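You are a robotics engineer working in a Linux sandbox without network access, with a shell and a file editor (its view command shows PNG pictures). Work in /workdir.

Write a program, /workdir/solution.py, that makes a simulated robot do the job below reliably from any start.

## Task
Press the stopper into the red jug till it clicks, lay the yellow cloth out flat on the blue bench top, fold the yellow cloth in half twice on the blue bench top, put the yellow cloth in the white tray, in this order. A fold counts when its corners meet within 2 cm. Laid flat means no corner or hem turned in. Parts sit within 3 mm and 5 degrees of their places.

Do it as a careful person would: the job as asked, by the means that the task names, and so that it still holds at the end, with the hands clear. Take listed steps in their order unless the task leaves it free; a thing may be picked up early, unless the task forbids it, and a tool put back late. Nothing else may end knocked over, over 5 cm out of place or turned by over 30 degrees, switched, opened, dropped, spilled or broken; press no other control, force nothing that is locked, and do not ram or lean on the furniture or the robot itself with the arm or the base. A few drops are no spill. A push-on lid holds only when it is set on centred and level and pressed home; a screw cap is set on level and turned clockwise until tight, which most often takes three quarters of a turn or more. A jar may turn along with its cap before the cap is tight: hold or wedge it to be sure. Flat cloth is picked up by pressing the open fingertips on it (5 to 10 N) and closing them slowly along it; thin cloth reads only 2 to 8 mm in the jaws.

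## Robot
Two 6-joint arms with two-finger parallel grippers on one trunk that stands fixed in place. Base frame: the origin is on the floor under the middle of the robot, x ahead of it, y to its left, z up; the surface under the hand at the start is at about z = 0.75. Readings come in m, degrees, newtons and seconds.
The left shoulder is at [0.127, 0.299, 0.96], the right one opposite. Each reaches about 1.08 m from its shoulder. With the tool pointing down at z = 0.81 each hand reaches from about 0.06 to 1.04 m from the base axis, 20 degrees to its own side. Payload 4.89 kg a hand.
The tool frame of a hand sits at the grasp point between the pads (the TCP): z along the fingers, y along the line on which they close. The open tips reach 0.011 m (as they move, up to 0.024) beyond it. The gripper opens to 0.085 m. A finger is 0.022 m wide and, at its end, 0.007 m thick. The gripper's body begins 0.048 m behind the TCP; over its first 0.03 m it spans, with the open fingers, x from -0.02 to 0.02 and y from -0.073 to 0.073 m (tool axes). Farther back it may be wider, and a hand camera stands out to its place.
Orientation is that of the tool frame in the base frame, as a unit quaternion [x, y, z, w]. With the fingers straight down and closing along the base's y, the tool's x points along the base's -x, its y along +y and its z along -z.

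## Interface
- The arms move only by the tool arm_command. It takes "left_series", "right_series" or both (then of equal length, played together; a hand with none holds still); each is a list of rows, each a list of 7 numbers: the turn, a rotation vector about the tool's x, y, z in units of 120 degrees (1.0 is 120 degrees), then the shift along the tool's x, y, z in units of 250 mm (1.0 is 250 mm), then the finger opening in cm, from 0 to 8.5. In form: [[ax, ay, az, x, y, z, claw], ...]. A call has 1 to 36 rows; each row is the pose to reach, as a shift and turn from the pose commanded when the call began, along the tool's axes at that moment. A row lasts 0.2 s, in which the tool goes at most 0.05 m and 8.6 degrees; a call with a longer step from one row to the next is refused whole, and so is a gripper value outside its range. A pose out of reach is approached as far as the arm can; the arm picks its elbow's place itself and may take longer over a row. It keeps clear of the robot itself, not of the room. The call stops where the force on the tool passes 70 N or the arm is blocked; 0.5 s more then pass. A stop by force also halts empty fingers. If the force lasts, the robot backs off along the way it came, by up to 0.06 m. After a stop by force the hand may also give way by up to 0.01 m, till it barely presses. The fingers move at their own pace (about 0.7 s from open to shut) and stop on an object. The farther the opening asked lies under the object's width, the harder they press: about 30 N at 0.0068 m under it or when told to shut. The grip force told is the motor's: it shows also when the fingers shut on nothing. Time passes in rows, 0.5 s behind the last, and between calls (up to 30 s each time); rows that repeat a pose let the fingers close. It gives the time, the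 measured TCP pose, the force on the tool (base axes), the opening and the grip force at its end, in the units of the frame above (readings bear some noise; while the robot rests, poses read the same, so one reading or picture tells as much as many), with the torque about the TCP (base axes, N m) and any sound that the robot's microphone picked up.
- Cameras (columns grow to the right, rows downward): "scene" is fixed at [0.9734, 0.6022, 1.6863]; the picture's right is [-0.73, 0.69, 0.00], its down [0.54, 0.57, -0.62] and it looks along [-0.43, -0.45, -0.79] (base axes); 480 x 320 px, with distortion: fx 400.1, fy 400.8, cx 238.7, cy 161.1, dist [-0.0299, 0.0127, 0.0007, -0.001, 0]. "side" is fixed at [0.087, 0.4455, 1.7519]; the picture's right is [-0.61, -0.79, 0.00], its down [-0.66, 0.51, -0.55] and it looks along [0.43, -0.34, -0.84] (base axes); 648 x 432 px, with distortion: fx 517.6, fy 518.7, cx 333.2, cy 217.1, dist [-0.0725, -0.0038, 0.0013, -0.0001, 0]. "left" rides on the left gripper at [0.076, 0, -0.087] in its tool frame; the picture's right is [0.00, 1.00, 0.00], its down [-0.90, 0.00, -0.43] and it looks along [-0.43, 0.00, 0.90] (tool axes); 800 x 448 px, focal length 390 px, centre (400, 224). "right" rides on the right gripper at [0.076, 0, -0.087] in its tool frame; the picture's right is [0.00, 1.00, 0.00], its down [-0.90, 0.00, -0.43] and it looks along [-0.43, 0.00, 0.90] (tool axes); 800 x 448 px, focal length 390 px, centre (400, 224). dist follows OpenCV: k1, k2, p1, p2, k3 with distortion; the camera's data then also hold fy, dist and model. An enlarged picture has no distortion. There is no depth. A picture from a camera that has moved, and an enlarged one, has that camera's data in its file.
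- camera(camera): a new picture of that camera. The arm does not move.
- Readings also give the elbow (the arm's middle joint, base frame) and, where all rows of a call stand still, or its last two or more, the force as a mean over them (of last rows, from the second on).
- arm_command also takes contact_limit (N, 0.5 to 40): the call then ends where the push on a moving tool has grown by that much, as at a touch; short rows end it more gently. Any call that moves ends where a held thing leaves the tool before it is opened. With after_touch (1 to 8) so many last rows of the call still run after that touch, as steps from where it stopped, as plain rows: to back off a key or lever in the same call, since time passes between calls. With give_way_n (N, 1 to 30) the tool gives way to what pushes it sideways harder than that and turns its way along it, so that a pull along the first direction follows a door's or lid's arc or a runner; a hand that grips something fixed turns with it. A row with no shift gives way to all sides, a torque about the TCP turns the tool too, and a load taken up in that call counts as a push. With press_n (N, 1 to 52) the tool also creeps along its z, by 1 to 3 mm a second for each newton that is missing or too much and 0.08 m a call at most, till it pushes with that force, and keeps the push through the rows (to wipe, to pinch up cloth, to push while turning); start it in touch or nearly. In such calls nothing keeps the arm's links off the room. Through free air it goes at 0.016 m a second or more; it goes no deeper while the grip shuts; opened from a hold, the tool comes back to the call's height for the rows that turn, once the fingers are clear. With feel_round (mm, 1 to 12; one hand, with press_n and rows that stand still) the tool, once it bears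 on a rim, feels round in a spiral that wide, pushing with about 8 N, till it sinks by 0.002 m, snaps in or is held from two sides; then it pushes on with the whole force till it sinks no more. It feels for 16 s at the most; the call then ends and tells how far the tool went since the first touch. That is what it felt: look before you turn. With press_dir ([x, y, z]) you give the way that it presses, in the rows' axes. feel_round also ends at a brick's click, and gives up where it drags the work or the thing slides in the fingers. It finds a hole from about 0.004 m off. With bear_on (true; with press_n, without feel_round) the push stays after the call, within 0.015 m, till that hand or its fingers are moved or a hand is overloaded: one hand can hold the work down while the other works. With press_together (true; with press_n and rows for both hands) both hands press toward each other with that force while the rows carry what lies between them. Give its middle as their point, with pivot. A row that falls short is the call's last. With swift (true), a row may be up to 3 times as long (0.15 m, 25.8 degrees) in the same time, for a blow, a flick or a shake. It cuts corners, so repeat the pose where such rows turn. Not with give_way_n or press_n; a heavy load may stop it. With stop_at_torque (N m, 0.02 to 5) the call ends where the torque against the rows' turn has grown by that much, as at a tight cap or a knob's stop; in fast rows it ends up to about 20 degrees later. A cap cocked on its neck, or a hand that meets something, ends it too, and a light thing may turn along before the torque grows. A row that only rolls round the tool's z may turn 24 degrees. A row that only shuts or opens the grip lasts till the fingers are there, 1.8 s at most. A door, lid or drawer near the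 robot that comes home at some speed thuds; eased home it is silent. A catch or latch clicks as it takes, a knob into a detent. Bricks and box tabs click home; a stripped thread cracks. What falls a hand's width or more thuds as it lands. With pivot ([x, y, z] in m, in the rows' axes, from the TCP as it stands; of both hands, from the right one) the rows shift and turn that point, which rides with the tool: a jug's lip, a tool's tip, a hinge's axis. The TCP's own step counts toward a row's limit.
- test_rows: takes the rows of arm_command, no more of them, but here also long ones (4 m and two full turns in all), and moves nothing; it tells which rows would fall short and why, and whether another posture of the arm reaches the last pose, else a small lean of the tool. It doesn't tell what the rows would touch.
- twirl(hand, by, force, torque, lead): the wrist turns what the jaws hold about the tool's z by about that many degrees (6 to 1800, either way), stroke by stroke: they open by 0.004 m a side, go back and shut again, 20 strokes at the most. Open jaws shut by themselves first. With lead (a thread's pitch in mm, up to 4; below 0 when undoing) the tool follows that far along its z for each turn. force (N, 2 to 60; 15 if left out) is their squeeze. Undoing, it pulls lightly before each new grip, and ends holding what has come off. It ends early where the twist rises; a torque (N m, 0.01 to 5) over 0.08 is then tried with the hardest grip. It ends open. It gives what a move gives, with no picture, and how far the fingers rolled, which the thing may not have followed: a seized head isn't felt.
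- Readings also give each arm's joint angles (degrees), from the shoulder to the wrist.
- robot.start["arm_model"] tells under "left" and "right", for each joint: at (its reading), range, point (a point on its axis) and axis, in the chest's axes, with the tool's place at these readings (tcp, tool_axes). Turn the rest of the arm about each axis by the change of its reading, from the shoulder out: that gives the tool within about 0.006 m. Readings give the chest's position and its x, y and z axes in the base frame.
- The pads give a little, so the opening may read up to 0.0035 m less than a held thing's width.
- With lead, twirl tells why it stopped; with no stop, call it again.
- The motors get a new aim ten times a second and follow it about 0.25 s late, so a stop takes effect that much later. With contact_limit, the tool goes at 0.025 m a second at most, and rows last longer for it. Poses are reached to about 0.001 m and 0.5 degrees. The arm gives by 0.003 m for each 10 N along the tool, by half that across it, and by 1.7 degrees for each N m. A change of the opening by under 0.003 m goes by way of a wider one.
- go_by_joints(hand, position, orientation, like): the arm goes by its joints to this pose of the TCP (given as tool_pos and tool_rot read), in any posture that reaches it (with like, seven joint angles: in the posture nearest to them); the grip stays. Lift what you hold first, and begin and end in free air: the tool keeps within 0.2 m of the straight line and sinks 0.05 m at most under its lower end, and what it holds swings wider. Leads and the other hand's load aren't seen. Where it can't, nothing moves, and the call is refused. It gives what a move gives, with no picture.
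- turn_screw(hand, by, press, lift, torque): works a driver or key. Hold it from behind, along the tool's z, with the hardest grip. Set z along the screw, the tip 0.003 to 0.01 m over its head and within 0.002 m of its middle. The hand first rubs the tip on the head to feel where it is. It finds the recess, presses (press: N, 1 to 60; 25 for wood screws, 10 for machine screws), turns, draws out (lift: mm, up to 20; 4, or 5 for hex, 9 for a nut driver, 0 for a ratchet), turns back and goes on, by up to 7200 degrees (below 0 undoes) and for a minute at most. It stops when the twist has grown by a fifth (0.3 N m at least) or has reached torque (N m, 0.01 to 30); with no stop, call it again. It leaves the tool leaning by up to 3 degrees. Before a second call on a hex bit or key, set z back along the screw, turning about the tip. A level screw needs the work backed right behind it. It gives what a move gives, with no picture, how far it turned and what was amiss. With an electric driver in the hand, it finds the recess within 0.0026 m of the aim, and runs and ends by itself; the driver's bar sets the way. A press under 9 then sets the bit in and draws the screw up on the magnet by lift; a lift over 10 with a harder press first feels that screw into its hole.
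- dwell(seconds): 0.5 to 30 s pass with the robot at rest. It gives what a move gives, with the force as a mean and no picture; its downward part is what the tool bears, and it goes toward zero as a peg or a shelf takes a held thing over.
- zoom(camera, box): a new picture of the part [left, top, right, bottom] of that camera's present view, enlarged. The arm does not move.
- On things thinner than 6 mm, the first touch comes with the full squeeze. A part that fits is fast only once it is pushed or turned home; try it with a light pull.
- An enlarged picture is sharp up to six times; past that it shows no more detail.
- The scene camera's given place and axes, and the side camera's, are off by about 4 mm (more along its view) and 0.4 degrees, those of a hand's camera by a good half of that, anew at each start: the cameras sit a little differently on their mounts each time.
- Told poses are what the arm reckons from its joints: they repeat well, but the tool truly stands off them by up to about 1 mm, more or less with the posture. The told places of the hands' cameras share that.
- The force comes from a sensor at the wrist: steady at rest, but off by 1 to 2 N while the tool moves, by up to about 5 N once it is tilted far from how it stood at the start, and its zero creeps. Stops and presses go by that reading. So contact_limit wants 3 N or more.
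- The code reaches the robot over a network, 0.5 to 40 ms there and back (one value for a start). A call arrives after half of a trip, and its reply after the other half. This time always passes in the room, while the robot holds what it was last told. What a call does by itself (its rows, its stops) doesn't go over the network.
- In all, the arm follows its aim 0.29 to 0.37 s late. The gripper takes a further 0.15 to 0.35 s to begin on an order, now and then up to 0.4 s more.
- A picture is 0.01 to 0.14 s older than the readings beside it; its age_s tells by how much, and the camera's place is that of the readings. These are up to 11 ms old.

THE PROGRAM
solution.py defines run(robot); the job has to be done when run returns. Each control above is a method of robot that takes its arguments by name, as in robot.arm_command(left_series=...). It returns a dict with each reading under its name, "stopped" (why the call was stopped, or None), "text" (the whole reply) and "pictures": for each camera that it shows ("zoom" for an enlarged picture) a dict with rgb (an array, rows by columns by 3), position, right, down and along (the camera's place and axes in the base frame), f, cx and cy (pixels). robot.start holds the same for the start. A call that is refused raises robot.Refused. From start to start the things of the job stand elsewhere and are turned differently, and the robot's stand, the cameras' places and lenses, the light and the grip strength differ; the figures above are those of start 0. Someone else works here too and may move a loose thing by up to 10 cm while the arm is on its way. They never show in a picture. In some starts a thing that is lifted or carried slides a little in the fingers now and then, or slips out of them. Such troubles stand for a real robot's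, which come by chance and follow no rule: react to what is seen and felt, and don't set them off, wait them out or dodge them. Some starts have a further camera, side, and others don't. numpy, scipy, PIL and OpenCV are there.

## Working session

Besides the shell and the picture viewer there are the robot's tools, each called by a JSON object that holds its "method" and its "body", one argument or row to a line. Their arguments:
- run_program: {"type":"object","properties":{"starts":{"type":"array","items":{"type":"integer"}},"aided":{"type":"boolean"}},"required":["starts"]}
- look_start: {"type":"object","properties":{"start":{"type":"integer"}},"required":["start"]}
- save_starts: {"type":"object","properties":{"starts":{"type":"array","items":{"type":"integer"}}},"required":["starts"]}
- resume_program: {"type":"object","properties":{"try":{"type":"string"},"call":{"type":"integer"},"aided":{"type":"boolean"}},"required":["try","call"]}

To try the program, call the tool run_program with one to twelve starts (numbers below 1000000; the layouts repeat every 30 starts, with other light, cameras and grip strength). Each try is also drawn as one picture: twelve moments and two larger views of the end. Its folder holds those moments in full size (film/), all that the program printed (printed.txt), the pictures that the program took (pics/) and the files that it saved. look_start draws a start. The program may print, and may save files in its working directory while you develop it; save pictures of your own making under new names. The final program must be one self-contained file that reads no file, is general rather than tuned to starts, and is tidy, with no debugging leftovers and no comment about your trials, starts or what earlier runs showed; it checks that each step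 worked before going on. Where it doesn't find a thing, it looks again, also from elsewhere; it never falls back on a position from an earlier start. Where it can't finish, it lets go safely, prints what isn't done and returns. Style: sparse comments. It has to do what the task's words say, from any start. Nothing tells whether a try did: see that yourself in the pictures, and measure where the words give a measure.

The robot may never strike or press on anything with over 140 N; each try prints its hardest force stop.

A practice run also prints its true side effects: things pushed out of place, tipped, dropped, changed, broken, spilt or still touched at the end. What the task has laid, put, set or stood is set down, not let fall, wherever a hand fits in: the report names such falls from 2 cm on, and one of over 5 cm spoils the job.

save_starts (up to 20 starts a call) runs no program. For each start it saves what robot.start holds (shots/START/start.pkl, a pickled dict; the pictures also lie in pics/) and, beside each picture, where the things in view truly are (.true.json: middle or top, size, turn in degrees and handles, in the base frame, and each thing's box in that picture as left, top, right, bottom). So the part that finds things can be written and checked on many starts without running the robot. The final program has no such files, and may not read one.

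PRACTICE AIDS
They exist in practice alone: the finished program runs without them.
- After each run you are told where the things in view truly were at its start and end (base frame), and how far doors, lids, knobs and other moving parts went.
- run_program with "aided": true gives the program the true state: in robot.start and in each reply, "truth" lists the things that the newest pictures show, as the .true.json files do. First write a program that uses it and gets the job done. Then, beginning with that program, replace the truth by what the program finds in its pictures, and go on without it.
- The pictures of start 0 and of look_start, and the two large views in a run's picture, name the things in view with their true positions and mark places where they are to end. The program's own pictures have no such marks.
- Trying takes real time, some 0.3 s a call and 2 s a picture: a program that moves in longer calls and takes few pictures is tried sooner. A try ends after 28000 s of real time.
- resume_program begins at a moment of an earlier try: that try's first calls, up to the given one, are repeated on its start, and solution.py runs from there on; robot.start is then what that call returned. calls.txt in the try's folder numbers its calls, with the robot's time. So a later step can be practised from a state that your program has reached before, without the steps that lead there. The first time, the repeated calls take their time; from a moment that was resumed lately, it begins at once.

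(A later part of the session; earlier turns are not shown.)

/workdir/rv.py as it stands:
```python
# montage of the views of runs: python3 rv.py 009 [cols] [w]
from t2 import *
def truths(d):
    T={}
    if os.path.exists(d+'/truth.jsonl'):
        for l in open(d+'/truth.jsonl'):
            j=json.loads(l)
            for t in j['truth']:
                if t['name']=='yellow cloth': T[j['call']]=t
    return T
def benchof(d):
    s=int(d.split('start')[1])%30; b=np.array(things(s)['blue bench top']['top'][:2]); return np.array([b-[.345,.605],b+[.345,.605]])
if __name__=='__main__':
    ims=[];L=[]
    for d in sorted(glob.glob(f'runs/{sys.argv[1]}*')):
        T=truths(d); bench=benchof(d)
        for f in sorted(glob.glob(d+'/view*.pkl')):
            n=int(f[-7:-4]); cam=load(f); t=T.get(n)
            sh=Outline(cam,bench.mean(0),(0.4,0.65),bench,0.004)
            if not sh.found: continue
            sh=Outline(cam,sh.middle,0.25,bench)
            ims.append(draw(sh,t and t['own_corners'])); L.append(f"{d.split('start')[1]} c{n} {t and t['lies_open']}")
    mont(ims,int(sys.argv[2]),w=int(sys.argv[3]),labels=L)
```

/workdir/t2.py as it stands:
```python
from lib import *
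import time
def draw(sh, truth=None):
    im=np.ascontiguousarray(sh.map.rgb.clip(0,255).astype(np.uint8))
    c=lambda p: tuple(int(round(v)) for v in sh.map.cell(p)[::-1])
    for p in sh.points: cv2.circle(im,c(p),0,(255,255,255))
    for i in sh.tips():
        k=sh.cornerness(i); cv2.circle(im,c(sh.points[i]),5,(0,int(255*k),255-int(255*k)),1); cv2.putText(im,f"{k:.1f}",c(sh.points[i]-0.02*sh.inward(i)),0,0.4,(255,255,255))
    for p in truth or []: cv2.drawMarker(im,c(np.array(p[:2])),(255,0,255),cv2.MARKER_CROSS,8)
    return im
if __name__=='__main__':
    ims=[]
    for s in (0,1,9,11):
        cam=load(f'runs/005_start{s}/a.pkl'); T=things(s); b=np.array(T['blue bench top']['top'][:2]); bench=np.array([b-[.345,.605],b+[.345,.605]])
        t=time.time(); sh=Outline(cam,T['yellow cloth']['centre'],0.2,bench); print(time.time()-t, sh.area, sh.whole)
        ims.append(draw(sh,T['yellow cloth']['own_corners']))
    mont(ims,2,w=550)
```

```bash
cd /workdir; cat src/cloth.py src/fold.py
```

```text
TOUCH_Z = BENCH_Z + 0.025
JAWS = 4.0
WIDE = 8.5
SIGN = {"left": 1, "right": -1}
AHEAD = np.array([1.0, 0.0])


def touch_z(jaws):
    """The height of the tool when fingertips this far apart rest on the bench."""
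    return TOUCH_Z - 0.011 * (jaws / 8.5) ** 2


class ClothHands(JugWork):
    """Ways to see, pinch, hang and slide the cloth."""

    def __init__(self, robot):
        super().__init__(robot)
        self.cloth = None

    def choose_site(self):
        self.edge = self.bench[0, 0]
        self.tray_side = self.tray[0][1] + self.tray[1].max()
        self.site = np.array([max(self.edge + 0.045, 0.5) + SIDE / 2, max(self.tray_side + 0.26, -0.02)])

    def view(self, middle, hand="left", half=0.32, z=1.2):
        other = HANDS[hand == "left"]
        p = self.within_reach(hand, at(middle + [-0.29 * (z - BENCH_Z), 0.02 * SIGN[hand]], z), 0)
        self.travel({hand: (p, (0, 0, 0), 8.5), other: self.aside(other)})
        cams = [self.look(hand)]
        shape = Outline(cams, middle, half, self.bench)
        for pitch in (16, -16):
            if not shape.found or ((shape.points[shape.cut, 0] - p[0] - 0.05) * pitch > 0).any():
                self.move(hand, p + [0.0016 * pitch, 0, 0.0017 * pitch], (0, pitch), rest=1)
                cams.append(self.look(hand))
                shape = Outline(cams, middle, half, self.bench)
        self.log("view", shape.area / SIDE ** 2, shape.found and (shape.whole, shape.middle))
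        save(f"view{self.ncall:03d}", cams)
        return shape

    def see_cloth(self):
        def anywhere(cam):
            shape = Outline(cam, self.bench.mean(0), (self.bench[1] - self.bench[0]) / 2, self.bench, 0.002)
            return shape.middle if shape.area > 0.006 else None

        for again in (True, True, False):
            if self.cloth is None:
                self.cloth, self.views = self.search(anywhere, "yellow cloth"), []
            shape = self.view(self.cloth)
            off = norm(shape.middle - self.cloth) if shape.found else 1
            self.cloth = shape.middle if shape.found else None
            if shape.found and (off < (0.09 if shape.whole else 0.03) or not again):
                return shape
        raise Failed("the yellow cloth was not found")

    def best_yaw(self, hand, axis, turn=0.0):
        """Of the yaws that close the fingers along this axis, the one that suits the wrist now and after the turn."""
        best = -35 * SIGN[hand]
        options = wrap(bearing(axis) - 90, 180) + np.array([-180, 0, 180])
        return min(options, key=lambda y: abs(y + turn - best) + 3 * max(abs(y - best) - 120, 0))

    def closer(self, hand, grip):
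        """The grip, set right by a look from just above it; None if the cloth is not there."""
        cam = self.look(hand)
        save(f"hover{self.ncall:03d}{hand}", cam)
        shape = Outline(cam, grip["edge"], 0.08, self.bench, 0.0005)
        if not shape.found or norm(shape.nearest(grip["edge"]) - grip["edge"]) > 0.02:
            self.log("not there", hand)
            return None
        if "hem" in grip:
            tips = [i for i in shape.tips() if norm(shape.points[i] - grip["edge"]) < 0.015]
            if tips:
                new = shape.grip(max(tips, key=shape.cornerness), grip["hem"], True)
                offset = -turned(self.lens_error, self.attitude(hand)[0]) * (hand == self.HAND)
                if norm(new["xy"] - grip["xy"]) < 0.015:
                    return dict(grip, xy=new["xy"] + offset)
        return grip

    def holding(self, hands):
        return [h for h in hands if self.gap(h) > 0.0009]

    def hover(self, grips, jaws=JAWS):
        return {h: (at(g["xy"], TOUCH_Z + 0.07), g["yaw"], jaws) for h, g in grips.items()}

    def lower(self, grips, jaws=JAWS):
        return [{h: (at(g["xy"], TOUCH_Z + 0.03),) for h, g in grips.items()},
                {"step": 0.012, **{h: (at(g["xy"], touch_z(jaws) + 0.007),) for h, g in grips.items()}}]

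    def pinch(self, grips, jaws=JAWS, press=9, least=0.0009):
        """Pinches the cloth up at these places; lets go again unless every hand has it."""
        self.travel(self.hover(grips, jaws))
        fine = {h: self.closer(h, g) for h, g in grips.items()}
        if None in fine.values():
            return False
        grips = fine if self.safe(self.plan(self.lower(fine, jaws))) else grips
        self.go(*self.lower(grips, jaws))
        settle = [{"rows": 4, **{h: () for h in grips}}]
        for claw in np.linspace(jaws, 0, 2 if jaws <= JAWS else 5)[1:]:
            self.go(*settle, {"rows": 2, "ease": True, **{h: (None, None, claw) for h in grips}}, press_n=press)
            settle = []
        weak = [h for h in grips if self.now[h + "_gripper_force"] < 4 and self.gap(h) < 0.004]
        if weak:
            self.go({h: (None, None, 0.55) for h in weak}, {h: (None, None, 0.0) for h in weak}, press_n=3)
        self.log("pinched", [(self.gap(h), self.now[h + "_gripper_force"]) for h in grips], weak)
        self.go({"step": 0.015, **{h: (self.pos(h) + 0.04 * UP,) for h in grips}})
        self.log("lifted", [(self.gap(h), self.now[h + "_gripper_force"]) for h in grips], self.now["stopped"])
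        if all(self.gap(h) > least for h in grips):
            return True
        self.go({"step": 0.015, **{h: (at(g["xy"], TOUCH_Z + 0.005),) for h, g in grips.items()}})
        self.release(grips)
        return False

    def release(self, hands, jaws=JAWS, near=None):
        self.go({h: (None, None, jaws) for h in hands}, near=near)
        self.go({"step": 0.02, **{h: (self.pos(h) + 0.06 * UP,) for h in hands}}, near=near)

    def carry(self, *legs, **options):
        """Goes on to the last leg's end also if the cloth slips from a hand on the way."""
        if self.go(*legs, **options)["stopped"]:
            self.log("stopped", self.now["stopped"])
            self.go(legs[-1], **options)

    def drape(self, grips, middle, along, way, drop, least=0.0, height=0.004):
        """Legs that hang the cloth between both hands, and a function for those that lay it down along the way."""
        line = grips["left"]["xy"] - grips["right"]["xy"]
        mid, turn = grips["right"]["xy"] + line / 2, wrap(bearing(along) - bearing(line))
        width = max(norm(line) - 0.005, least)
        end = middle + way * (drop / 2 - 0.01)
        hang, top = end - way * (drop + 0.055), TOUCH_Z + drop + 0.028
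        final = {h: g["yaw"] + turn + g.get("twist", 0) for h, g in grips.items()}
        pitch = 30 * np.clip((hang[0] + abs(along[0]) * width / 2 + 0.4 * (top - 1.1) - 0.7) / 0.15, 0, 1)
        rise = []
        for t in (0.25, 0.5, 0.75, 1):
            c, half = mid + (hang - mid) * t * t, turned(unit(line), turn * t) * width / 2
            z = TOUCH_Z + 0.04 + (top - TOUCH_Z - 0.04) * min(1, 1.4 * t)
            rise.append({h: (at(c + s * half, z), (grips[h]["yaw"] + (final[h] - grips[h]["yaw"]) * t, pitch * min(1, 1.6 * t)))
                         for h, s in SIGN.items()})

        def lay(width, shift=0.0):
            def both(xy, z, pitch):
                return {h: (at(xy + along * (s * width / 2 + shift), z), (final[h], pitch)) for h, s in SIGN.items()}

            last = 150 * max(end[0] - 0.84, 0)
            return [both(hang, top, pitch), both(end - 0.015 * way, TOUCH_Z + max(height, 0.025), last),
                    dict(both(end, TOUCH_Z + height, last), step=0.012)]

        return rise, lay, width

    def can_drape(self, grips, rise, legs, jaws=JAWS):
        shut = {h: (None, None, 0.0) for h in grips}
        leave = {h: (legs[-1][h][0] + [0.01, 0, 0.07], None, JAWS) for h in grips}
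        return self.route(self.hover(grips, jaws), self.lower(grips, jaws) + [shut] + rise + legs + [leave])

    def stretch(self, widest):
        """Draws the hands apart till the cloth is taut; how far apart they then are."""
        line = self.pos("left") - self.pos("right")
        extra = unit(line) * (widest - norm(line)) / 2
        legs = {h: (self.pos(h) + s * extra,) for h, s in SIGN.items()}
        if len(self.holding(HANDS)) == 2 and self.safe(self.plan([legs])):
            self.go(legs, step=0.005, contact_limit=3)
        self.log("taut", norm(self.pos("left") - self.pos("right")))
        return norm(self.pos("left") - self.pos("right"))

    def rub(self, strokes, jaws, press=4):
        """Presses the fingertips on the cloth and slides them through these strokes, each a list of {hand: (xy, yaw)}."""
        def pose(step, lift):
            return {h: (at(xy, lift[h] + touch_z(jaws[h])), yaw, jaws[h]) for h, (xy, yaw) in step.items()}

        first, last = strokes[0][0], strokes[-1][-1]
        level = {z: dict.fromkeys(first, z) for z in (0, 0.004, 0.05)}
        sketch = [pose(step, level[0]) for stroke in strokes for step in stroke[::3] + stroke[-1:]]
        legs = self.route(pose(first, level[0.05]), sketch + [pose(last, level[0.05])])
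        if legs is None:
            return False
        self.go(*legs)
        self.go(pose(first, level[0.004]), step=0.012)
        self.go({"rows": 4, **{h: () for h in first}}, press_n=press)
        for stroke in strokes:
            for i in range(0, len(stroke), 30):
                lift = {h: self.pos(h)[2] - touch_z(jaws[h]) for h in first}
                self.play(self.plan([pose(step, lift) for step in stroke[i:i + 30]]), press_n=press)
            self.log("rubbed", self.now["stopped"])
        self.go({h: (self.pos(h) + 0.05 * UP,) for h in first}, step=0.02)
        return True

    def slide(self, stations, radius):
        """Slides the cloth under both hands. A station is the point between them and the bearing from right to left."""
        strokes = []
        for (c0, a0), (c1, a1) in zip(stations, stations[1:]):
            n = int(np.ceil(max(abs(a1 - a0) / 4, norm(c1 - c0) / 0.012, 1)))
            path = [(c0 + (c1 - c0) * t, a0 + (a1 - a0) * t) for t in np.linspace(0, 1, n + 1)]
            strokes.append([{h: (c + s * radius * heading(a), a - 90 - 90 * s) for h, s in SIGN.items()} for c, a in path])
        return self.rub(strokes, dict.fromkeys(HANDS, 6.0))


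class Folding(Spreading):
    def fold(self, shape, second, goals=None, jaws=None, inset=0.016):
        """Pinches both ends of the middle line, lifts till the halves hang together and lays them down."""
        jaws = jaws or (WIDE if second else JAWS)
        sides = shape.sides()
        k = min((0, 1), key=lambda k: -sides[k].length if second else abs(sides[k].out[0]))
        ends = dict(zip(HANDS, sorted([sides[k].middle, sides[k + 2].middle], key=lambda p: -p[1])))
        line = unit(ends["left"] - ends["right"])
        grips = {}
        for h, s in SIGN.items():
            edge = shape.nearest(ends[h])
            grips[h] = dict(edge=edge, xy=ends[h] + line * ((edge - ends[h]) @ line - s * inset), yaw=bearing(line) - 90 - 90 * s)
        for goal, side in ((g, s) for g in goals or ((90, 60, 120) if second else (25, 155, 45, 135)) for s in (90, -90)):
            along = heading(goal)
            way = turned(along, side)
            rise, lay, width = self.drape(grips, self.site, along, way, SIDE / 2)
            if self.can_drape(grips, rise, lay(width), jaws):
                break
        else:
            self.log("no fold", self.why)
            return False
        self.log("fold", second, goal, way, ends, inset, jaws)
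        if not self.pinch(grips, jaws):
            return False
        self.carry(*rise, step=0.03)
        self.snap("hang")
        self.carry(*lay(width), step=0.025)
        self.release(HANDS)
        self.cloth, self.spine = self.site, way
        return True

    def stow(self, shape, facing, inset=0.015, jaws=WIDE, press=9, drop=0.15, lateral=0.0):
        """Pinches the folded cloth at its spine and lays it into the tray."""
        hand = "right"
        side = max(shape.sides(), key=lambda s: s.out @ facing)
        middle, _, turn = self.tray[:3]
        for way in sorted((heading(turn + a) for a in (0, 90, 180, 270)), key=lambda w: -w @ side.out):
            swing = wrap(bearing(way) - bearing(side.out))
            grip = dict(edge=shape.nearest(side.middle), xy=side.middle - inset * side.out + lateral * turned(side.out, 90), yaw=self.best_yaw(hand, side.out, swing))
            end, hang = (middle + way * d + lateral * turned(way, 90) for d in (drop - 0.107, -0.105))
            top, yaw = TOUCH_Z + drop + 0.06, grip["yaw"] + swing
            rise = [{hand: (at(grip["xy"] - 0.05 * side.out, top),)}, {hand: (at(hang, top), yaw), "rest": 3}]
            lay = [{hand: (at(hang + 0.01 * way, top - 0.05),)}, {hand: (at(end - 0.012 * way, TOUCH_Z + 0.03),)},
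                   {hand: (at(end, TOUCH_Z + 0.01),), "step": 0.012}]
            legs = self.route({"left": self.aside("left"), **self.hover({hand: grip}, jaws)}, self.lower({hand: grip}, jaws) + rise + lay[:1])
            if legs:
                break
        else:
            return False
        self.log("stow", inset, jaws, grip, way)
        self.go(*legs)
        if not self.pinch({hand: grip}, jaws, press):
            return False
        self.snap("lift", 0.15)
        self.carry(*rise, step=0.03)
        self.snap("hang", 0.15)
        self.carry(*lay, step=0.02, near="tray")
        self.snap("laid", 0.15)
        self.release([hand], 3.0, "tray")
        return True

    def stow2(self, shape, facing, inset=0.015, jaws=WIDE, press=9, drop=0.15, flip=False, ends=0.018):
        side = max(shape.sides(), key=lambda s: s.out @ facing)
        along = turned(side.out, 90) * np.sign(side.out[0])
        grips = {}
        for h, s in SIGN.items():
            xy = side.middle - inset * side.out + s * along * (side.length / 2 - ends)
            grips[h] = dict(edge=shape.nearest(xy), xy=xy, yaw=bearing(along) - 90 - 90 * s)
        middle, _, turn = self.tray[:3]
        line = heading(90 + turn)
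        way = turned(line, -90) * np.sign(side.out[0]) * (-1 if flip else 1)
        width = norm(grips["left"]["xy"] - grips["right"]["xy"]) - 0.003

        def both(xy, z, pitch=0):
            return {h: (at(xy + s * line * width / 2, z), (turn - 90 * s, pitch)) for h, s in SIGN.items()}

        end, hang, top = middle + way * (drop - 0.09), middle - way * 0.095, TOUCH_Z + drop + 0.05
        rise = [both(side.middle - 0.06 * side.out, top), dict(both(hang, top), rest=3)]
        lay = [both(hang + 0.005 * way, top - 0.045), both(end - 0.012 * way, TOUCH_Z + 0.03), dict(both(end, TOUCH_Z + 0.01), step=0.012)]
        self.log("stow2", grips, way)
        if not self.pinch(grips, jaws, press):
            return False
        self.snap("lift", 0.15)
        self.carry(*rise, step=0.03)
        self.snap("hang", 0.15)
        self.carry(*lay, step=0.02, near="tray")
        self.snap("laid", 0.15)
        self.release(HANDS, 3.0, "tray")
        return True


Job = Folding
```

```bash
cd /workdir; cat src/flat.py src/dbg.py src/e2.py src/e4.py; cat show.sh
```

```text
class Spreading(ClothHands):
    """Gets the cloth flat: hangs it from its corners till it is roughly open, then tidies it on the bench."""

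    def __init__(self, robot):
        super().__init__(robot)
        self.chance = np.random.default_rng(0)
        self.hints, self.trailing = [], None

    def trail(self, shape):
        """Lifts the cloth by one tip and draws it out along the bench."""
        rated = {i: -0.3 for i in np.flatnonzero(shape.angle(0.03) < 178)[::15]}
        rated.update({i: shape.cornerness(i) for i in shape.tips()})
        order = sorted(rated, key=lambda i: rated[i] + self.chance.uniform(0, 0.2), reverse=True)
        for i, hand in ((i, h) for i in order for h in HANDS):
            inward, side = shape.inward(i), SIGN[hand]
            grip = dict(edge=shape.points[i], xy=shape.points[i] + 0.033 * inward, yaw=self.best_yaw(hand, inward))
            end = self.within_reach(hand, at(self.site + [-0.02, -0.13 * side], TOUCH_Z + 0.06), 0)
            start = self.within_reach(hand, at(end[:2] + [0, 0.45 if hand == "left" else -0.3], 1.19), 0)
            legs = [{hand: (self.within_reach(hand, at(grip["xy"], 1.1), grip["yaw"]),)}, {hand: (start, 0)},
                    {hand: (at(end, TOUCH_Z + 0.006),), "step": 0.03}]
            other = HANDS[hand == "left"]
            way = self.route({other: self.aside(other), **self.hover({hand: grip})}, self.lower({hand: grip}) + legs)
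            if way:
                break
        else:
            return False
        self.log("trail", hand, grip["xy"], rated[i])
        self.go(*way)
        if not self.pinch({hand: grip}):
            return False
        self.carry(*legs)
        self.release([hand])
        self.hints, self.trailing, self.cloth = [(end[:2], rated[i])], np.array([0.0, side]), self.site
        return True

    def pairs(self, shape, doubt):
        """Pairs of outline points, the likeliest neighbouring corners first."""
        tips = shape.tips()
        rated = {i: -0.1 for i in np.flatnonzero(shape.angle(0.03) < 178)[::12] if not shape.cut[i]}
        rated.update({i: shape.cornerness(i) for i in tips})
        if len(tips):
            for xy, sure in self.hints:
                i = min(tips, key=lambda i: norm(shape.points[i] - xy))
                if norm(shape.points[i] - xy) < 0.06:
                    rated[i] = 0.7 * max(rated[i], sure)
            if self.trailing is not None:
                i = max(tips, key=lambda i: shape.points[i] @ self.trailing)
                rated[i] = max(rated[i], 0.7)
        pairs = []
        luck = {i: self.chance.uniform(0, doubt) for i in rated}
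        for i, j in ((i, j) for i in rated for j in rated if i < j):
            d = norm(shape.points[i] - shape.points[j])
            fresh = 0 if self.trailing is None else ((shape.points[i] + shape.points[j]) / 2 - shape.middle) @ self.trailing
            if 0.15 < d < 0.48:
                fit = 4 * max(SIDE - 0.02 - d, 0) + min(30 * max(d - SIDE - 0.02, 0), 1.5)
                pairs.append((rated[i] + rated[j] + rated[i] * rated[j] - fit + luck[i] + luck[j]
                              + fresh * (8 if shape.area > 0.7 * SIDE ** 2 else 2), i, j))
        return [(i, j, rated[i], rated[j]) if shape.points[i, 1] > shape.points[j, 1] else (j, i, rated[j], rated[i])
                for _, i, j in sorted(pairs, reverse=True)]

    def spread(self, shape, doubt):
        """Hangs the cloth from two corners and lays it down so that the held hem is not turned over."""
        for i, j, *sure in self.pairs(shape, doubt)[:30]:
            line = unit(shape.points[i] - shape.points[j])
            grips = {"left": shape.grip(i, -line), "right": shape.grip(j, line)}
            turn = wrap(90 - bearing(grips["left"]["xy"] - grips["right"]["xy"]))
            lies = 0
            for h, g in grips.items():
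                g["twist"] = wrap(-turn - bearing(g["axis"]), 180) * (1 if "hem" in g else 0.5)
                g["yaw"] = self.best_yaw(h, g["axis"], turn + g["twist"])
                lies += turned(g["axis"], turn)[0] * (2 if "hem" in g else 1)
            way = -AHEAD if lies > 0 else AHEAD
            rise, lay, width = self.drape(grips, self.site + 0.025 * way, heading(90), way, SIDE - CELL, 0.24, 0.03)
            if self.can_drape(grips, rise, lay(width)):
                break
        else:
            return False
        self.log("spread", way, shape.points[i], shape.points[j], np.round(sure, 2), ["hem" in g for g in grips.values()])
        if not self.pinch(grips):
            return False
        self.carry(*rise)
        taut = self.stretch(0.44) - 0.008
        legs = lay(taut, max(0, self.tray_side + 0.08 + taut / 2 - self.site[1]))
        self.carry(*(legs if self.safe(self.plan(legs)) else lay(width)), step=0.03)
        self.hints = [(self.pos(h)[:2] + 0.03 * way, c) for h, c in zip(HANDS, sure)]
        self.trailing, self.cloth = -way, self.site
        self.log("laid", [(self.gap(h), self.now[h + "_gripper_force"]) for h in grips])
        self.release(HANDS)
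        return True

    def smooth(self, shape, way, length=0.065):
        """Presses on the two corners that lie this way and slides the cloth along, which draws out what is tucked under behind."""
        side = max(shape.sides(), key=lambda s: s.out @ way)
        along = turned(side.out, 90) * np.sign(side.out[0])
        middle = side.middle - 0.045 * side.out
        radius = min(shape.reach(middle, along), shape.reach(middle, -along)) - 0.03
        self.log("smooth", side.out, radius)
        return radius > 0.07 and self.slide([(middle, bearing(along)), (middle + length * side.out, bearing(along))], radius)

    def swivel(self, shape, turn, goal):
        """Turns the cloth on the bench and brings its middle to the goal."""
        middle = shape.quad().mean(0)
        for line in 90 - turn / 2 + np.array([0, 15, -15]):
            radius = min(shape.reach(middle, heading(line)), shape.reach(middle, -heading(line)), 0.18) - 0.035
            if radius > 0.07 and self.slide([(middle, line), (goal, line + turn)], radius):
                self.cloth = goal
                return True
        return False

    def comb(self, shape, side, over=0.1):
        """Slides this side out over the bench's front edge and back, so that what is tucked under it falls open."""
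        along = turned(side.out, -90)
        middle, line = side.middle - (over + 0.05) * side.out, bearing(along)
        middle = middle + along * (shape.reach(middle, along) - shape.reach(middle, -along)) / 2
        radius = min(shape.reach(middle, along) - 0.035, 0.13)
        ready = np.array([self.edge + over + 0.09, self.site[1]])
        stations = [(middle, line), (ready, 90), (ready - [0.14, 0], 90), (ready + [0.035, 0], 90)]
        self.log("comb", side.out, radius)
        if radius > 0.07 and self.slide(stations, radius):
            self.cloth = ready + [0.035, 0]
            return True
        return False

    def sweep(self, corner, outward):
        """Skims a fingertip out over this corner, just above the cloth, to turn down what stands up."""
        for hand in HANDS[::1 if corner[1] > self.site[1] else -1]:
            other, z = HANDS[hand == "left"], TOUCH_Z + 0.003
            start, end = corner - 0.085 * outward, corner + 0.015 * outward
            legs = [{hand: (at(start, z),), "step": 0.012}, {hand: (at(end, z),), "step": 0.01}, {hand: (at(end, z + 0.05),)}]
            way = self.route({hand: (at(start, z + 0.05), self.best_yaw(hand, outward), 0.0), other: self.aside(other)}, legs)
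            if way:
                self.log("sweep", corner)
                self.go(*way)
                self.go(*legs)
                return

    def is_flat(self, shape):
        sides = shape.sides()
        self.log("flat?", *(f"{bearing(s.out):.0f}:{s.length * 1000:.0f}/{s.ragged * 1000:.0f}/{s.missing * 1000:.0f}" for s in sides))
        return shape.whole and all(s.length > SIDE - 0.015 and s.ragged < 0.009 and s.missing < 0.012 for s in sides)

    def tidy(self, shape):
        """Works on the worst side, one after another; the cloth's outline once it is flat, else None."""
        wound, combed, swept = 0.0, [], []
        if self.trailing is not None and self.trailing[0] and self.smooth(shape, self.trailing):
            shape = self.see_cloth()
        for _ in range(12):
            if self.is_flat(shape):
                return shape
            if shape.area < 0.6 * SIDE ** 2:
                return None
            sides = shape.sides()

            def times(done, out):
                return sum(abs(wrap(bearing(out) - wound - d)) < 40 for d in done)

            def worth(k):
                s = sides[k]
                flaw = max(s.ragged, s.missing, sides[(k + 1) % 4].missing) + 0.5 * max(SIDE - 0.008 - sides[k - 1].length, 0)
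                return flaw * 0.3 ** times(combed, s.out) * (1 - 0.001 * abs(wrap(180 - bearing(s.out))))

            bad = [(s.start, unit(s.out + sides[k - 1].out)) for k, s in enumerate(sides)
                   if s.missing > 0.012 and times(combed, s.out) + times(combed, sides[k - 1].out)]
            bad = [(corner, out) for corner, out in bad if not times(swept, out)]
            side = sides[max(range(4), key=worth)]
            turn = wrap(180 - bearing(side.out))
            if bad:
                swept.append(bearing(bad[0][1]) - wound)
                self.sweep(*bad[0])
            elif times(combed, side.out) > 1:
                return None
            elif abs(turn) > 40:
                self.log("swivel", turn)
                turn = np.clip(turn, -90, 90)
                wound += turn * self.swivel(shape, turn, np.array([max(self.edge + 0.21, 0.6), self.site[1]]))
            else:
                combed.append(bearing(side.out) - wound)
                wound += turn * self.comb(shape, side)
            self.hints, self.trailing = [], None
            shape = self.see_cloth()
        return None

    def lay_flat(self, tries=25):
        best, doubt = 0, 0.1
        for _ in range(tries):
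            try:
                shape = self.see_cloth()
                if shape.area > 0.68 * SIDE ** 2:
                    shape = self.tidy(shape)
                    if shape:
                        return shape
                    shape, best = self.see_cloth(), 0
                doubt = 0.1 if shape.area > best + 0.05 * SIDE ** 2 else min(doubt + 0.2, 0.9)
                best = max(0.95 * best, shape.area)
                heaped = shape.area < 0.4 * SIDE ** 2 and (self.trailing is None or doubt > 0.6 and self.trailing[0])
                if heaped and self.trail(shape) or self.spread(shape, doubt):
                    continue
                self.log("no spread")
                if shape.area < 0.5 * SIDE ** 2 and doubt > 0.4:
                    self.trail(self.see_cloth())
            except Unsafe as e:
                self.log("UNSAFE", e)
                self.let_go()
        raise Failed("the cloth could not be laid flat")

    def let_go(self):
        """Lowers what the hands hold onto the bench and draws them back."""
        hands = [h for h in self.holding(HANDS) if self.claw[h] < 1]
        if hands:
            self.play(self.plan([{h: (at(self.pos(h), TOUCH_Z + 0.02), self.attitude(h)[0]) for h in hands}], 0.03), contact_limit=10)
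        self.play(self.plan([{h: (None, None, max(self.claw[h], JAWS)) for h in HANDS},
                             {h: (at(self.pos(h), max(self.pos(h)[2], TOUCH_Z + 0.08)),) for h in HANDS}], 0.03))

import time as _time, pickle as _pickle, json as _json
_T0 = _time.time()
def truth(reply, name):
    for x in reply.get("truth") or []:
        if x["name"] == name: return x
def save(name, cams):
    one = lambda cam: dict(rgb=cam.rgb, position=cam.pos, right=cam.R[0], down=cam.R[1], along=cam.R[2], f=cam.K[0,0], fy=cam.K[1,1], cx=cam.K[0,2], cy=cam.K[1,2], dist=cam.dist, jaws=cam.jaws)
    _pickle.dump([one(c) for c in cams] if isinstance(cams, list) else one(cams), open(name + ".pkl", "wb"))
np.set_printoptions(precision=4, suppress=True, linewidth=200)
def _log(self, *a):
    with open("log.txt", "a") as f:
        print(f"[{self.now['time']:.1f} {_time.time()-_T0:.0f}s c{self.ncall}]", *a, file=f)
Body.log = _log
Body.ncall = 0
_call = Body.call
def _call2(self, name, **args):
    r = _call(self, name, **args)
    self.ncall += 1
    extra = [l for l in r["text"].split("\n") if not l.startswith(("left_", "right_", "chest", "time", "left joints", "right joints"))]
    with open("log.txt", "a") as f:
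        if name in ("camera", "zoom"):
            print(f"      c{self.ncall} {name} {args}", file=f)
        else:
            hs = [h for h in HANDS if h + "_series" in args]
            print(f"      c{self.ncall} t{r['time']:.1f}", {k: v for k, v in args.items() if "series" not in k}, *[f"{h[0]}:{len(args[h+'_series'])} p{self.pos(h)} a{angles(self.rot(h)).round(0)} f{self.force(h)} g{self.gap(h)} {r[h+'_gripper_force']}" for h in hs], [e[:170] for e in extra] or "", file=f)
    if r.get("truth"):
        with open("truth.jsonl", "a") as f: print(_json.dumps(dict(call=self.ncall, name=name, truth=r["truth"])), file=f)
    return r
Body.call = _call2
def guarded(f):
    def run(robot):
        import traceback
        try: f(robot)
        except Exception:
            open("log.txt", "a").write(traceback.format_exc()); print("EXC")
    return run
def resumed(robot, layout):
    st = _pickle.load(open(f"/workdir/shots/{layout}/start.pkl", "rb"))
    class R:
        start = st
        Refused = robot.Refused
        def __getattr__(self, k): return getattr(robot, k)
    b = Job(R())
    b.now = robot.start
    b.claw = {h: min(round(b.gap(h) * 100, 1), 8.5) if b.gap(h) > 0.01 else 0.0 for h in HANDS}
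    return b

def corners(b):
    t = truth(b.now, "yellow cloth")
    return np.array(t["own_corners"]) if t else np.zeros((4, 3))
def _snap(b, name, half=0.2):
    p = (b.pos("left") + b.pos("right")) / 2 - 0.07 * UP if norm(b.pos("left") - b.pos("right")) < 0.4 else min((b.pos(h) for h in HANDS), key=lambda p: p[2]) - 0.05 * UP
    cam = Cam(b.robot.start["pictures"]["scene"]); u, v = cam.project(p); r = cam.K[0, 0] * half / norm(p - cam.pos)
    box = [max(u - r, 0), max(v - r * .8, 0), min(u + r, cam.w), min(v + r * .8, cam.h)]
    if box[2] - box[0] > 20 and box[3] - box[1] > 20: save(f"zoom{b.ncall:03d}{name}", b.zoom("scene", box))
    b.log(name, "spread", spread_mm(b), corners(b).ravel(), [b.pos(h) for h in HANDS], [b.gap(h) for h in HANDS])
Body.snap = _snap
def setup(robot, layout, jug):
    b = resumed(robot, layout)
    T = {}
    import glob
    for f in glob.glob(f'/workdir/shots/{layout}/pics/*.true.json'):
        for t in _json.load(open(f))['things']: T[t['name']] = t
    c = np.array(T['blue bench top']['top'][:2]); b.bench = np.array([c - [.345, .605], c + [.345, .605]])
    b.tray = (c + [-.13, -.32], np.array([.115, .115]), 0.0, True); b.jug = np.array(jug); b.stoppered = True
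    b.choose_site(); b.cloth = b.site
    return b

def spread_mm(b):
    C = corners(b); return round(1000 * norm(C[:, None] - C[None]).max())

import os
@guarded
def run(robot):
    b = ClothWork(robot)
    n = int(os.getcwd().split("start")[-1].split("/")[0]) if "start" in os.getcwd() else int(robot.start["left_tool_pos"][0] * 1e4)
    V.update(along=(0.014, 0.04)[n % 2], tent=n % 3 > 0)
    b.log("VAR", V["along"], "T" if V["tent"] else "D")
    b.overview()
    heap = max((Outline(c, b.bench.mean(0), (0.4, 0.65), b.bench, 0.002) for c in b.views), key=lambda s: s.area)
    st = b.search(b.stopper_in_view, "stopper")
    b.locate_jug()
    b.take_stopper(st)
    if b.set_stopper(): b.push_stopper()
    if b.handle is None: b.locate_jug()
    b.park_jug()
    b.choose_site()
    b.log(b.bench, b.tray, b.site)
    shape = b.open_out(b.view(heap.middle), 10)
    b.fold(shape, False)
    shape = b.view(b.site)
    b.fold(shape, True, (0.016, 0.016), 9, 5.5)
    shape = b.view(b.site)

@guarded
def run(robot):
    b = setup(robot, 9, (0.396, 0.518))
    b.spine = np.array([-1.0, 0])
    b.stow(b.see_cloth(), -b.spine, 0.03)
    shape = b.view(b.tray[0], "right", 0.2, 1.1); b.log(spread_mm(b), corners(b).ravel())
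# sh show.sh 029_start9 : log lines + zooms + last view
cd /workdir; grep '^\[' runs/$1/log.txt | sed 's/np.float64//g; s/array//g; s/  */ /g' | cut -c1-200 | tail -${2:-9}; grep -A12 Traceback runs/$1/log.txt | tail -4
python3 - $1 <<'P'
from lib import *
d='runs/'+sys.argv[1]; fs=sorted(glob.glob(d+'/zoom*.pkl'))[-7:]; ims=[load(f).rgb for f in fs]; L=[os.path.basename(f)[4:-4] for f in fs]
c=load(sorted(glob.glob(d+'/view*.pkl'))[-1]); B=np.array([[0,-1],[1.3,1.]]); sh=Outline(c,(0.6,0),(0.4,0.65),B,0.004)
ims.append(Map(c,sh.middle,(0.13,0.17),0.001,0.755).rgb.clip(0,255).astype(np.uint8)); L.append('end')
mont(ims,4,w=360,labels=L)
P
```

```bash
cd /workdir; for r in 028 029 030 031; do echo == $r; grep -h '^\[' runs/${r}_start9/log.txt | sed 's/np.float64//g; s/array//g; s/  */ /g' | grep -E 'spread [0-9]|stow|fold|pinched|^\[[^]]*\] [0-9]+ \[' | cut -c1-230 | tail -9; done; tail -1 runs/031_start9/truth.jsonl | python3 -c "
import json,sys
for t in json.loads(sys.stdin.read())['truth']:
    if 'cloth' in t['name']: print(t)"
```

```text
== 028
[287.1 116s c20] fold False 25 [-0.4226 0.9063] {'left': ([0.567 , 0.2013]), 'right': ([ 0.5724, -0.1303])} 0.016 4.0
[300.4 151s c25] pinched [(0.0024, 6.1), (0.0024, 10.3)] []
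[317.7 201s c33] fold True 90 [-1. 0.] {'left': ([0.6345, 0.1151]), 'right': ([ 0.7081, -0.0387])} 0.016 8.5
[337.7 301s c41] pinched [(0.0032, 5.2), (0.0032, 9.3)] []
== 029
[353.9 293s c2] stow 0.015 8.5 {'edge': ([0.5665, 0.0396]), 'xy': ([0.5825, 0.0388]), 'yaw': (84.98889054051736)} [-1. 0.]
[373.2 352s c10] pinched [(0.0048, 23.7)] []
[374.5 360s c12] lift spread 19 [ 0.665 -0.05 0.751 0.674 -0.041 0.751 0.684 -0.054 0.751 0.668 -0.055 0.755] [([0.4589, 0.4992, 1.0585]), ([0.5817, 0.0392, 0.8109])] [0.0853, 0.0043]
[379.8 388s c14] hang spread 42 [ 0.637 -0.418 0.838 0.639 -0.411 0.844 0.658 -0.417 0.827 0.678 -0.416 0.847] [([0.4589, 0.4992, 1.0585]), ([ 0.6513, -0.3408, 0.9834])] [0.0853, 0.0043]
[383.5 414s c16] laid spread 36 [ 0.575 -0.426 0.758 0.576 -0.414 0.757 0.61 -0.426 0.755 0.599 -0.421 0.766] [([0.4588, 0.4992, 1.0585]), ([ 0.4803, -0.3408, 0.7849])] [0.0853, 0.0043]
[390.3 430s c20] 37 [ 0.576 -0.426 0.756 0.576 -0.414 0.756 0.611 -0.426 0.755 0.599 -0.422 0.763]
== 030
[353.9 2s c2] stow2 {'left': {'edge': ([0.5725, 0.1025]), 'xy': ([0.588 , 0.1032]), 'yaw': -95.01111596539057}, 'right': {'edge': ([ 0.5625, -0.0246]), 'xy': ([ 0.5767, -0.0252]), 'yaw': 84.98888403460943}} [-1. 0.]
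[382.5 131s c10] pinched [(0.0041, 7.4), (0.0069, 36.8)] []
[383.7 140s c12] lift spread 20 [ 0.665 -0.051 0.751 0.676 -0.042 0.751 0.68 -0.053 0.751 0.66 -0.053 0.755] [([0.588 , 0.103 , 0.8122]), ([ 0.5768, -0.0251, 0.8122])] [0.0036, 0.0069]
== 031
[353.9 2s c2] stow 0.03 8.5 {'edge': ([0.7375, 0.0286]), 'xy': ([0.7074, 0.0303]), 'yaw': (86.57503883151381)} [1. 0.]
[371.0 49s c10] pinched [(0.0041, 36.6)] []
[372.2 56s c12] lift spread 32 [ 0.73 -0.04 0.79 0.727 -0.028 0.808 0.742 -0.033 0.802 0.723 -0.045 0.821] [([0.4594, 0.4986, 1.0584]), ([0.7072, 0.0303, 0.8103])] [0.0853, 0.0041]
[377.9 82s c14] hang spread 28 [ 0.464 -0.41 0.965 0.461 -0.397 0.982 0.474 -0.405 0.973 0.455 -0.416 0.99 ] [([0.4595, 0.4984, 1.0584]), ([ 0.4389, -0.3393, 0.9848])] [0.0853, 0.0041]
[381.6 101s c16] laid spread 30 [ 0.619 -0.405 0.766 0.614 -0.395 0.784 0.629 -0.399 0.779 0.607 -0.415 0.792] [([0.4594, 0.4986, 1.0585]), ([ 0.5888, -0.339 , 0.7862])] [0.0853, 0.0041]
[388.5 114s c20] 29 [ 0.626 -0.408 0.755 0.63 -0.398 0.756 0.652 -0.403 0.755 0.628 -0.416 0.765]
{'name': 'yellow cloth', 'centre': [0.563, -0.343, 0.762], 'corners': [[0.652, -0.403, 0.755], [0.624, -0.256, 0.755], [0.475, -0.268, 0.754], [0.5, -0.433, 0.763]], 'top_z': 0.789, 'own_corners': [[0.626, -0.408, 0.755], [0.63, -0.398, 0.756], [0.652, -0.403, 0.755], [0.628, -0.416, 0.765]], 'lies_open': 0.23}
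```

```bash
cd /workdir; cat t13.py; python3 t13.py 018 2>&1 | tail -14 | cut -c1-220; cat lib.py | head -40
```

```text
from rv import *
import re
ims=[];L=[]
for d in sorted(glob.glob(f'runs/{sys.argv[1]}*')):
    if not os.path.exists(d+'/log.txt'): continue
    T=truths(d); lines=open(d+'/log.txt').read().split('\n')
    for k,l in enumerate(lines):
        m=re.match(r'\[\S+ \S+ c(\d+)\] fold False (\S+) \[\s*(\S+)\s+(\S+)\s*\]',l)
        if not m: continue
        way=np.array([float(m[3]),float(m[4])]); c0=int(m[1])
        nx=[re.match(r'\[\S+ \S+ c(\d+)\] view',x) for x in lines[k:]]; nx=[int(x[1]) for x in nx if x]
        if not nx or nx[0] not in T or c0 not in T: continue
        A=np.array(T[c0]['own_corners']); C=np.array(T[nx[0]]['own_corners'])
        pr=min((((0,1),(2,3)),((0,3),(1,2))),key=lambda p:sum(norm(C[a]-C[b]) for a,b in p)); o=[]
        for a,b in pr:
            if C[a,2]<C[b,2]: a,b=b,a
            v=(C[a]-C[b])*1000; o.append(f"across{-v[:2]@way:+.0f} along{v[:2]@turned(way,90):+.0f} z{(C[a,2]-.75)*1000:.0f}/{(C[b,2]-.75)*1000:.0f}")
        print(d[5:],c0,T[c0]['lies_open'],(norm(A-np.roll(A,1,0))*1000).round(),(norm(A[:2]-A[2:])*1000).round(),((A[:,2]-.75)*1000).round(),o)
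        cam=load(f'{d}/view{nx[0]:03d}.pkl'); m=Map(cam,C[:,:2].mean(0)+0.08*way,0.21,0.001,0.753); im=np.ascontiguousarray(m.rgb.clip(0,255).astype(np.uint8))
        for p in C: cv2.circle(im,tuple(int(v) for v in m.cell(p)[::-1]),2,(255,0,255),-1)
        ims.append(im); L.append(d[5:])
mont(ims,5,w=360,labels=L)
018_start11 117 0.95 [328. 324. 317. 326.] [459. 457.] [5. 5. 1. 1.] ['across+0 along-10 z6/1', 'across+4 along+20 z21/16']
import pickle, cv2, numpy as np, glob, json, os, sys
exec(open('/workdir/src/base.py').read()); exec(open('/workdir/src/arm.py').read())
exec(open("/workdir/src/see.py").read()); exec(open("/workdir/src/shape.py").read())
def load(p):
    d=pickle.load(open(p,'rb'))
    one=lambda d: Cam(d, d.get('jaws', 8.5 if d['rgb'].shape[1]==800 and abs(d['f']-390)<20 else None))
    return [one(x) for x in d] if isinstance(d,list) else one(d)
np.set_printoptions(precision=3,suppress=True,linewidth=200)
def start(s): return pickle.load(open(f'/workdir/shots/{s}/start.pkl','rb'))
def things(s):
    T={}
    for f in glob.glob(f'/workdir/shots/{s}/pics/*.true.json'):
        for t in json.load(open(f))['things']: T[t['name']]=t
    return T
def tri(cs,ps):
    A=np.zeros((3,3));b=np.zeros(3)
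    for c,p in zip(cs,ps):
        r=c.rays(np.array(p,float)); M=np.eye(3)-np.outer(r,r); A+=M;b+=M@c.pos
    return np.linalg.solve(A,b)
def mont(ims, cols, out='/workdir/v/a.jpg', w=None, labels=None):
    ims=[i if i.ndim==3 else np.dstack([i]*3) for i in ims]
    if w: ims=[cv2.resize(i,(w,int(i.shape[0]*w/i.shape[1])),interpolation=cv2.INTER_AREA if i.shape[1]>w else cv2.INTER_CUBIC) for i in ims]
    H=max(i.shape[0] for i in ims); W=max(i.shape[1] for i in ims)
    rows=(len(ims)+cols-1)//cols
    M=np.zeros((rows*H,cols*W,3),np.uint8)
    for k,i in enumerate(ims):
        i=np.ascontiguousarray(i).copy()
        if labels: cv2.putText(i,str(labels[k]),(4,16),0,0.5,(255,255,255),1,cv2.LINE_AA)
        M[k//cols*H:k//cols*H+i.shape[0],k%cols*W:k%cols*W+i.shape[1]]=i
    cv2.imwrite(out,M[:,:,::-1],[cv2.IMWRITE_JPEG_QUALITY,90])
```

```bash
cd /workdir; python3 t13.py 0 2>&1 | cut -c1-200; ls runs | sed 's/_start.*//' | uniq -c | tr '\n' ' '; cat rv.py | head -30
```

```text
015_start25 127 1.0 [334. 329. 333. 328.] [470. 466.] [1. 1. 7. 1.] ['across-19 along-11 z7/3', 'across+6 along+9 z6/2']
015_start5 85 0.98 [324. 330. 327. 332.] [463. 465.] [1. 1. 1. 5.] ['across-10 along-6 z1/1', 'across+26 along+19 z14/1']
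015_start8 127 0.97 [328. 321. 322. 330.] [467. 452.] [ 1. 22.  2.  3.] ['across-6 along-9 z24/2', 'across+0 along-8 z3/1']
018_start11 117 0.95 [328. 324. 317. 326.] [459. 457.] [5. 5. 1. 1.] ['across+0 along-10 z6/1', 'across+4 along+20 z21/16']
028_start9 20 0.99 [326. 325. 328. 327.] [469. 455.] [1. 1. 5. 1.] ['across+1 along+19 z2/1', 'across+0 along+7 z6/1']
      1 003       1 004       4 005      12 006       6 007       4 008       4 009       1 010       8 011       8 012      12 013      12 014      12 015       1 016       1 017      12 018       1 019       1 020       1 021       1 022       1 023       1 024       1 025       1 026       1 027       1 028       1 029       1 030       1 031 # montage of the views of runs: python3 rv.py 009 [cols] [w]
from t2 import *
def truths(d):
    T={}
    if os.path.exists(d+'/truth.jsonl'):
        for l in open(d+'/truth.jsonl'):
            j=json.loads(l)
            for t in j['truth']:
                if t['name']=='yellow cloth': T[j['call']]=t
    return T
def benchof(d):
    s=int(d.split('start')[1])%30; b=np.array(things(s)['blue bench top']['top'][:2]); return np.array([b-[.345,.605],b+[.345,.605]])
if __name__=='__main__':
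    ims=[];L=[]
    for d in sorted(glob.glob(f'runs/{sys.argv[1]}*')):
        T=truths(d); bench=benchof(d)
        for f in sorted(glob.glob(d+'/view*.pkl')):
            n=int(f[-7:-4]); cam=load(f); t=T.get(n)
            sh=Outline(cam,bench.mean(0),(0.4,0.65),bench,0.004)
            if not sh.found: continue
            sh=Outline(cam,sh.middle,0.25,bench)
            ims.append(draw(sh,t and t['own_corners'])); L.append(f"{d.split('start')[1]} c{n} {t and t['lies_open']}")
    mont(ims,int(sys.argv[2]),w=int(sys.argv[3]),labels=L)
```

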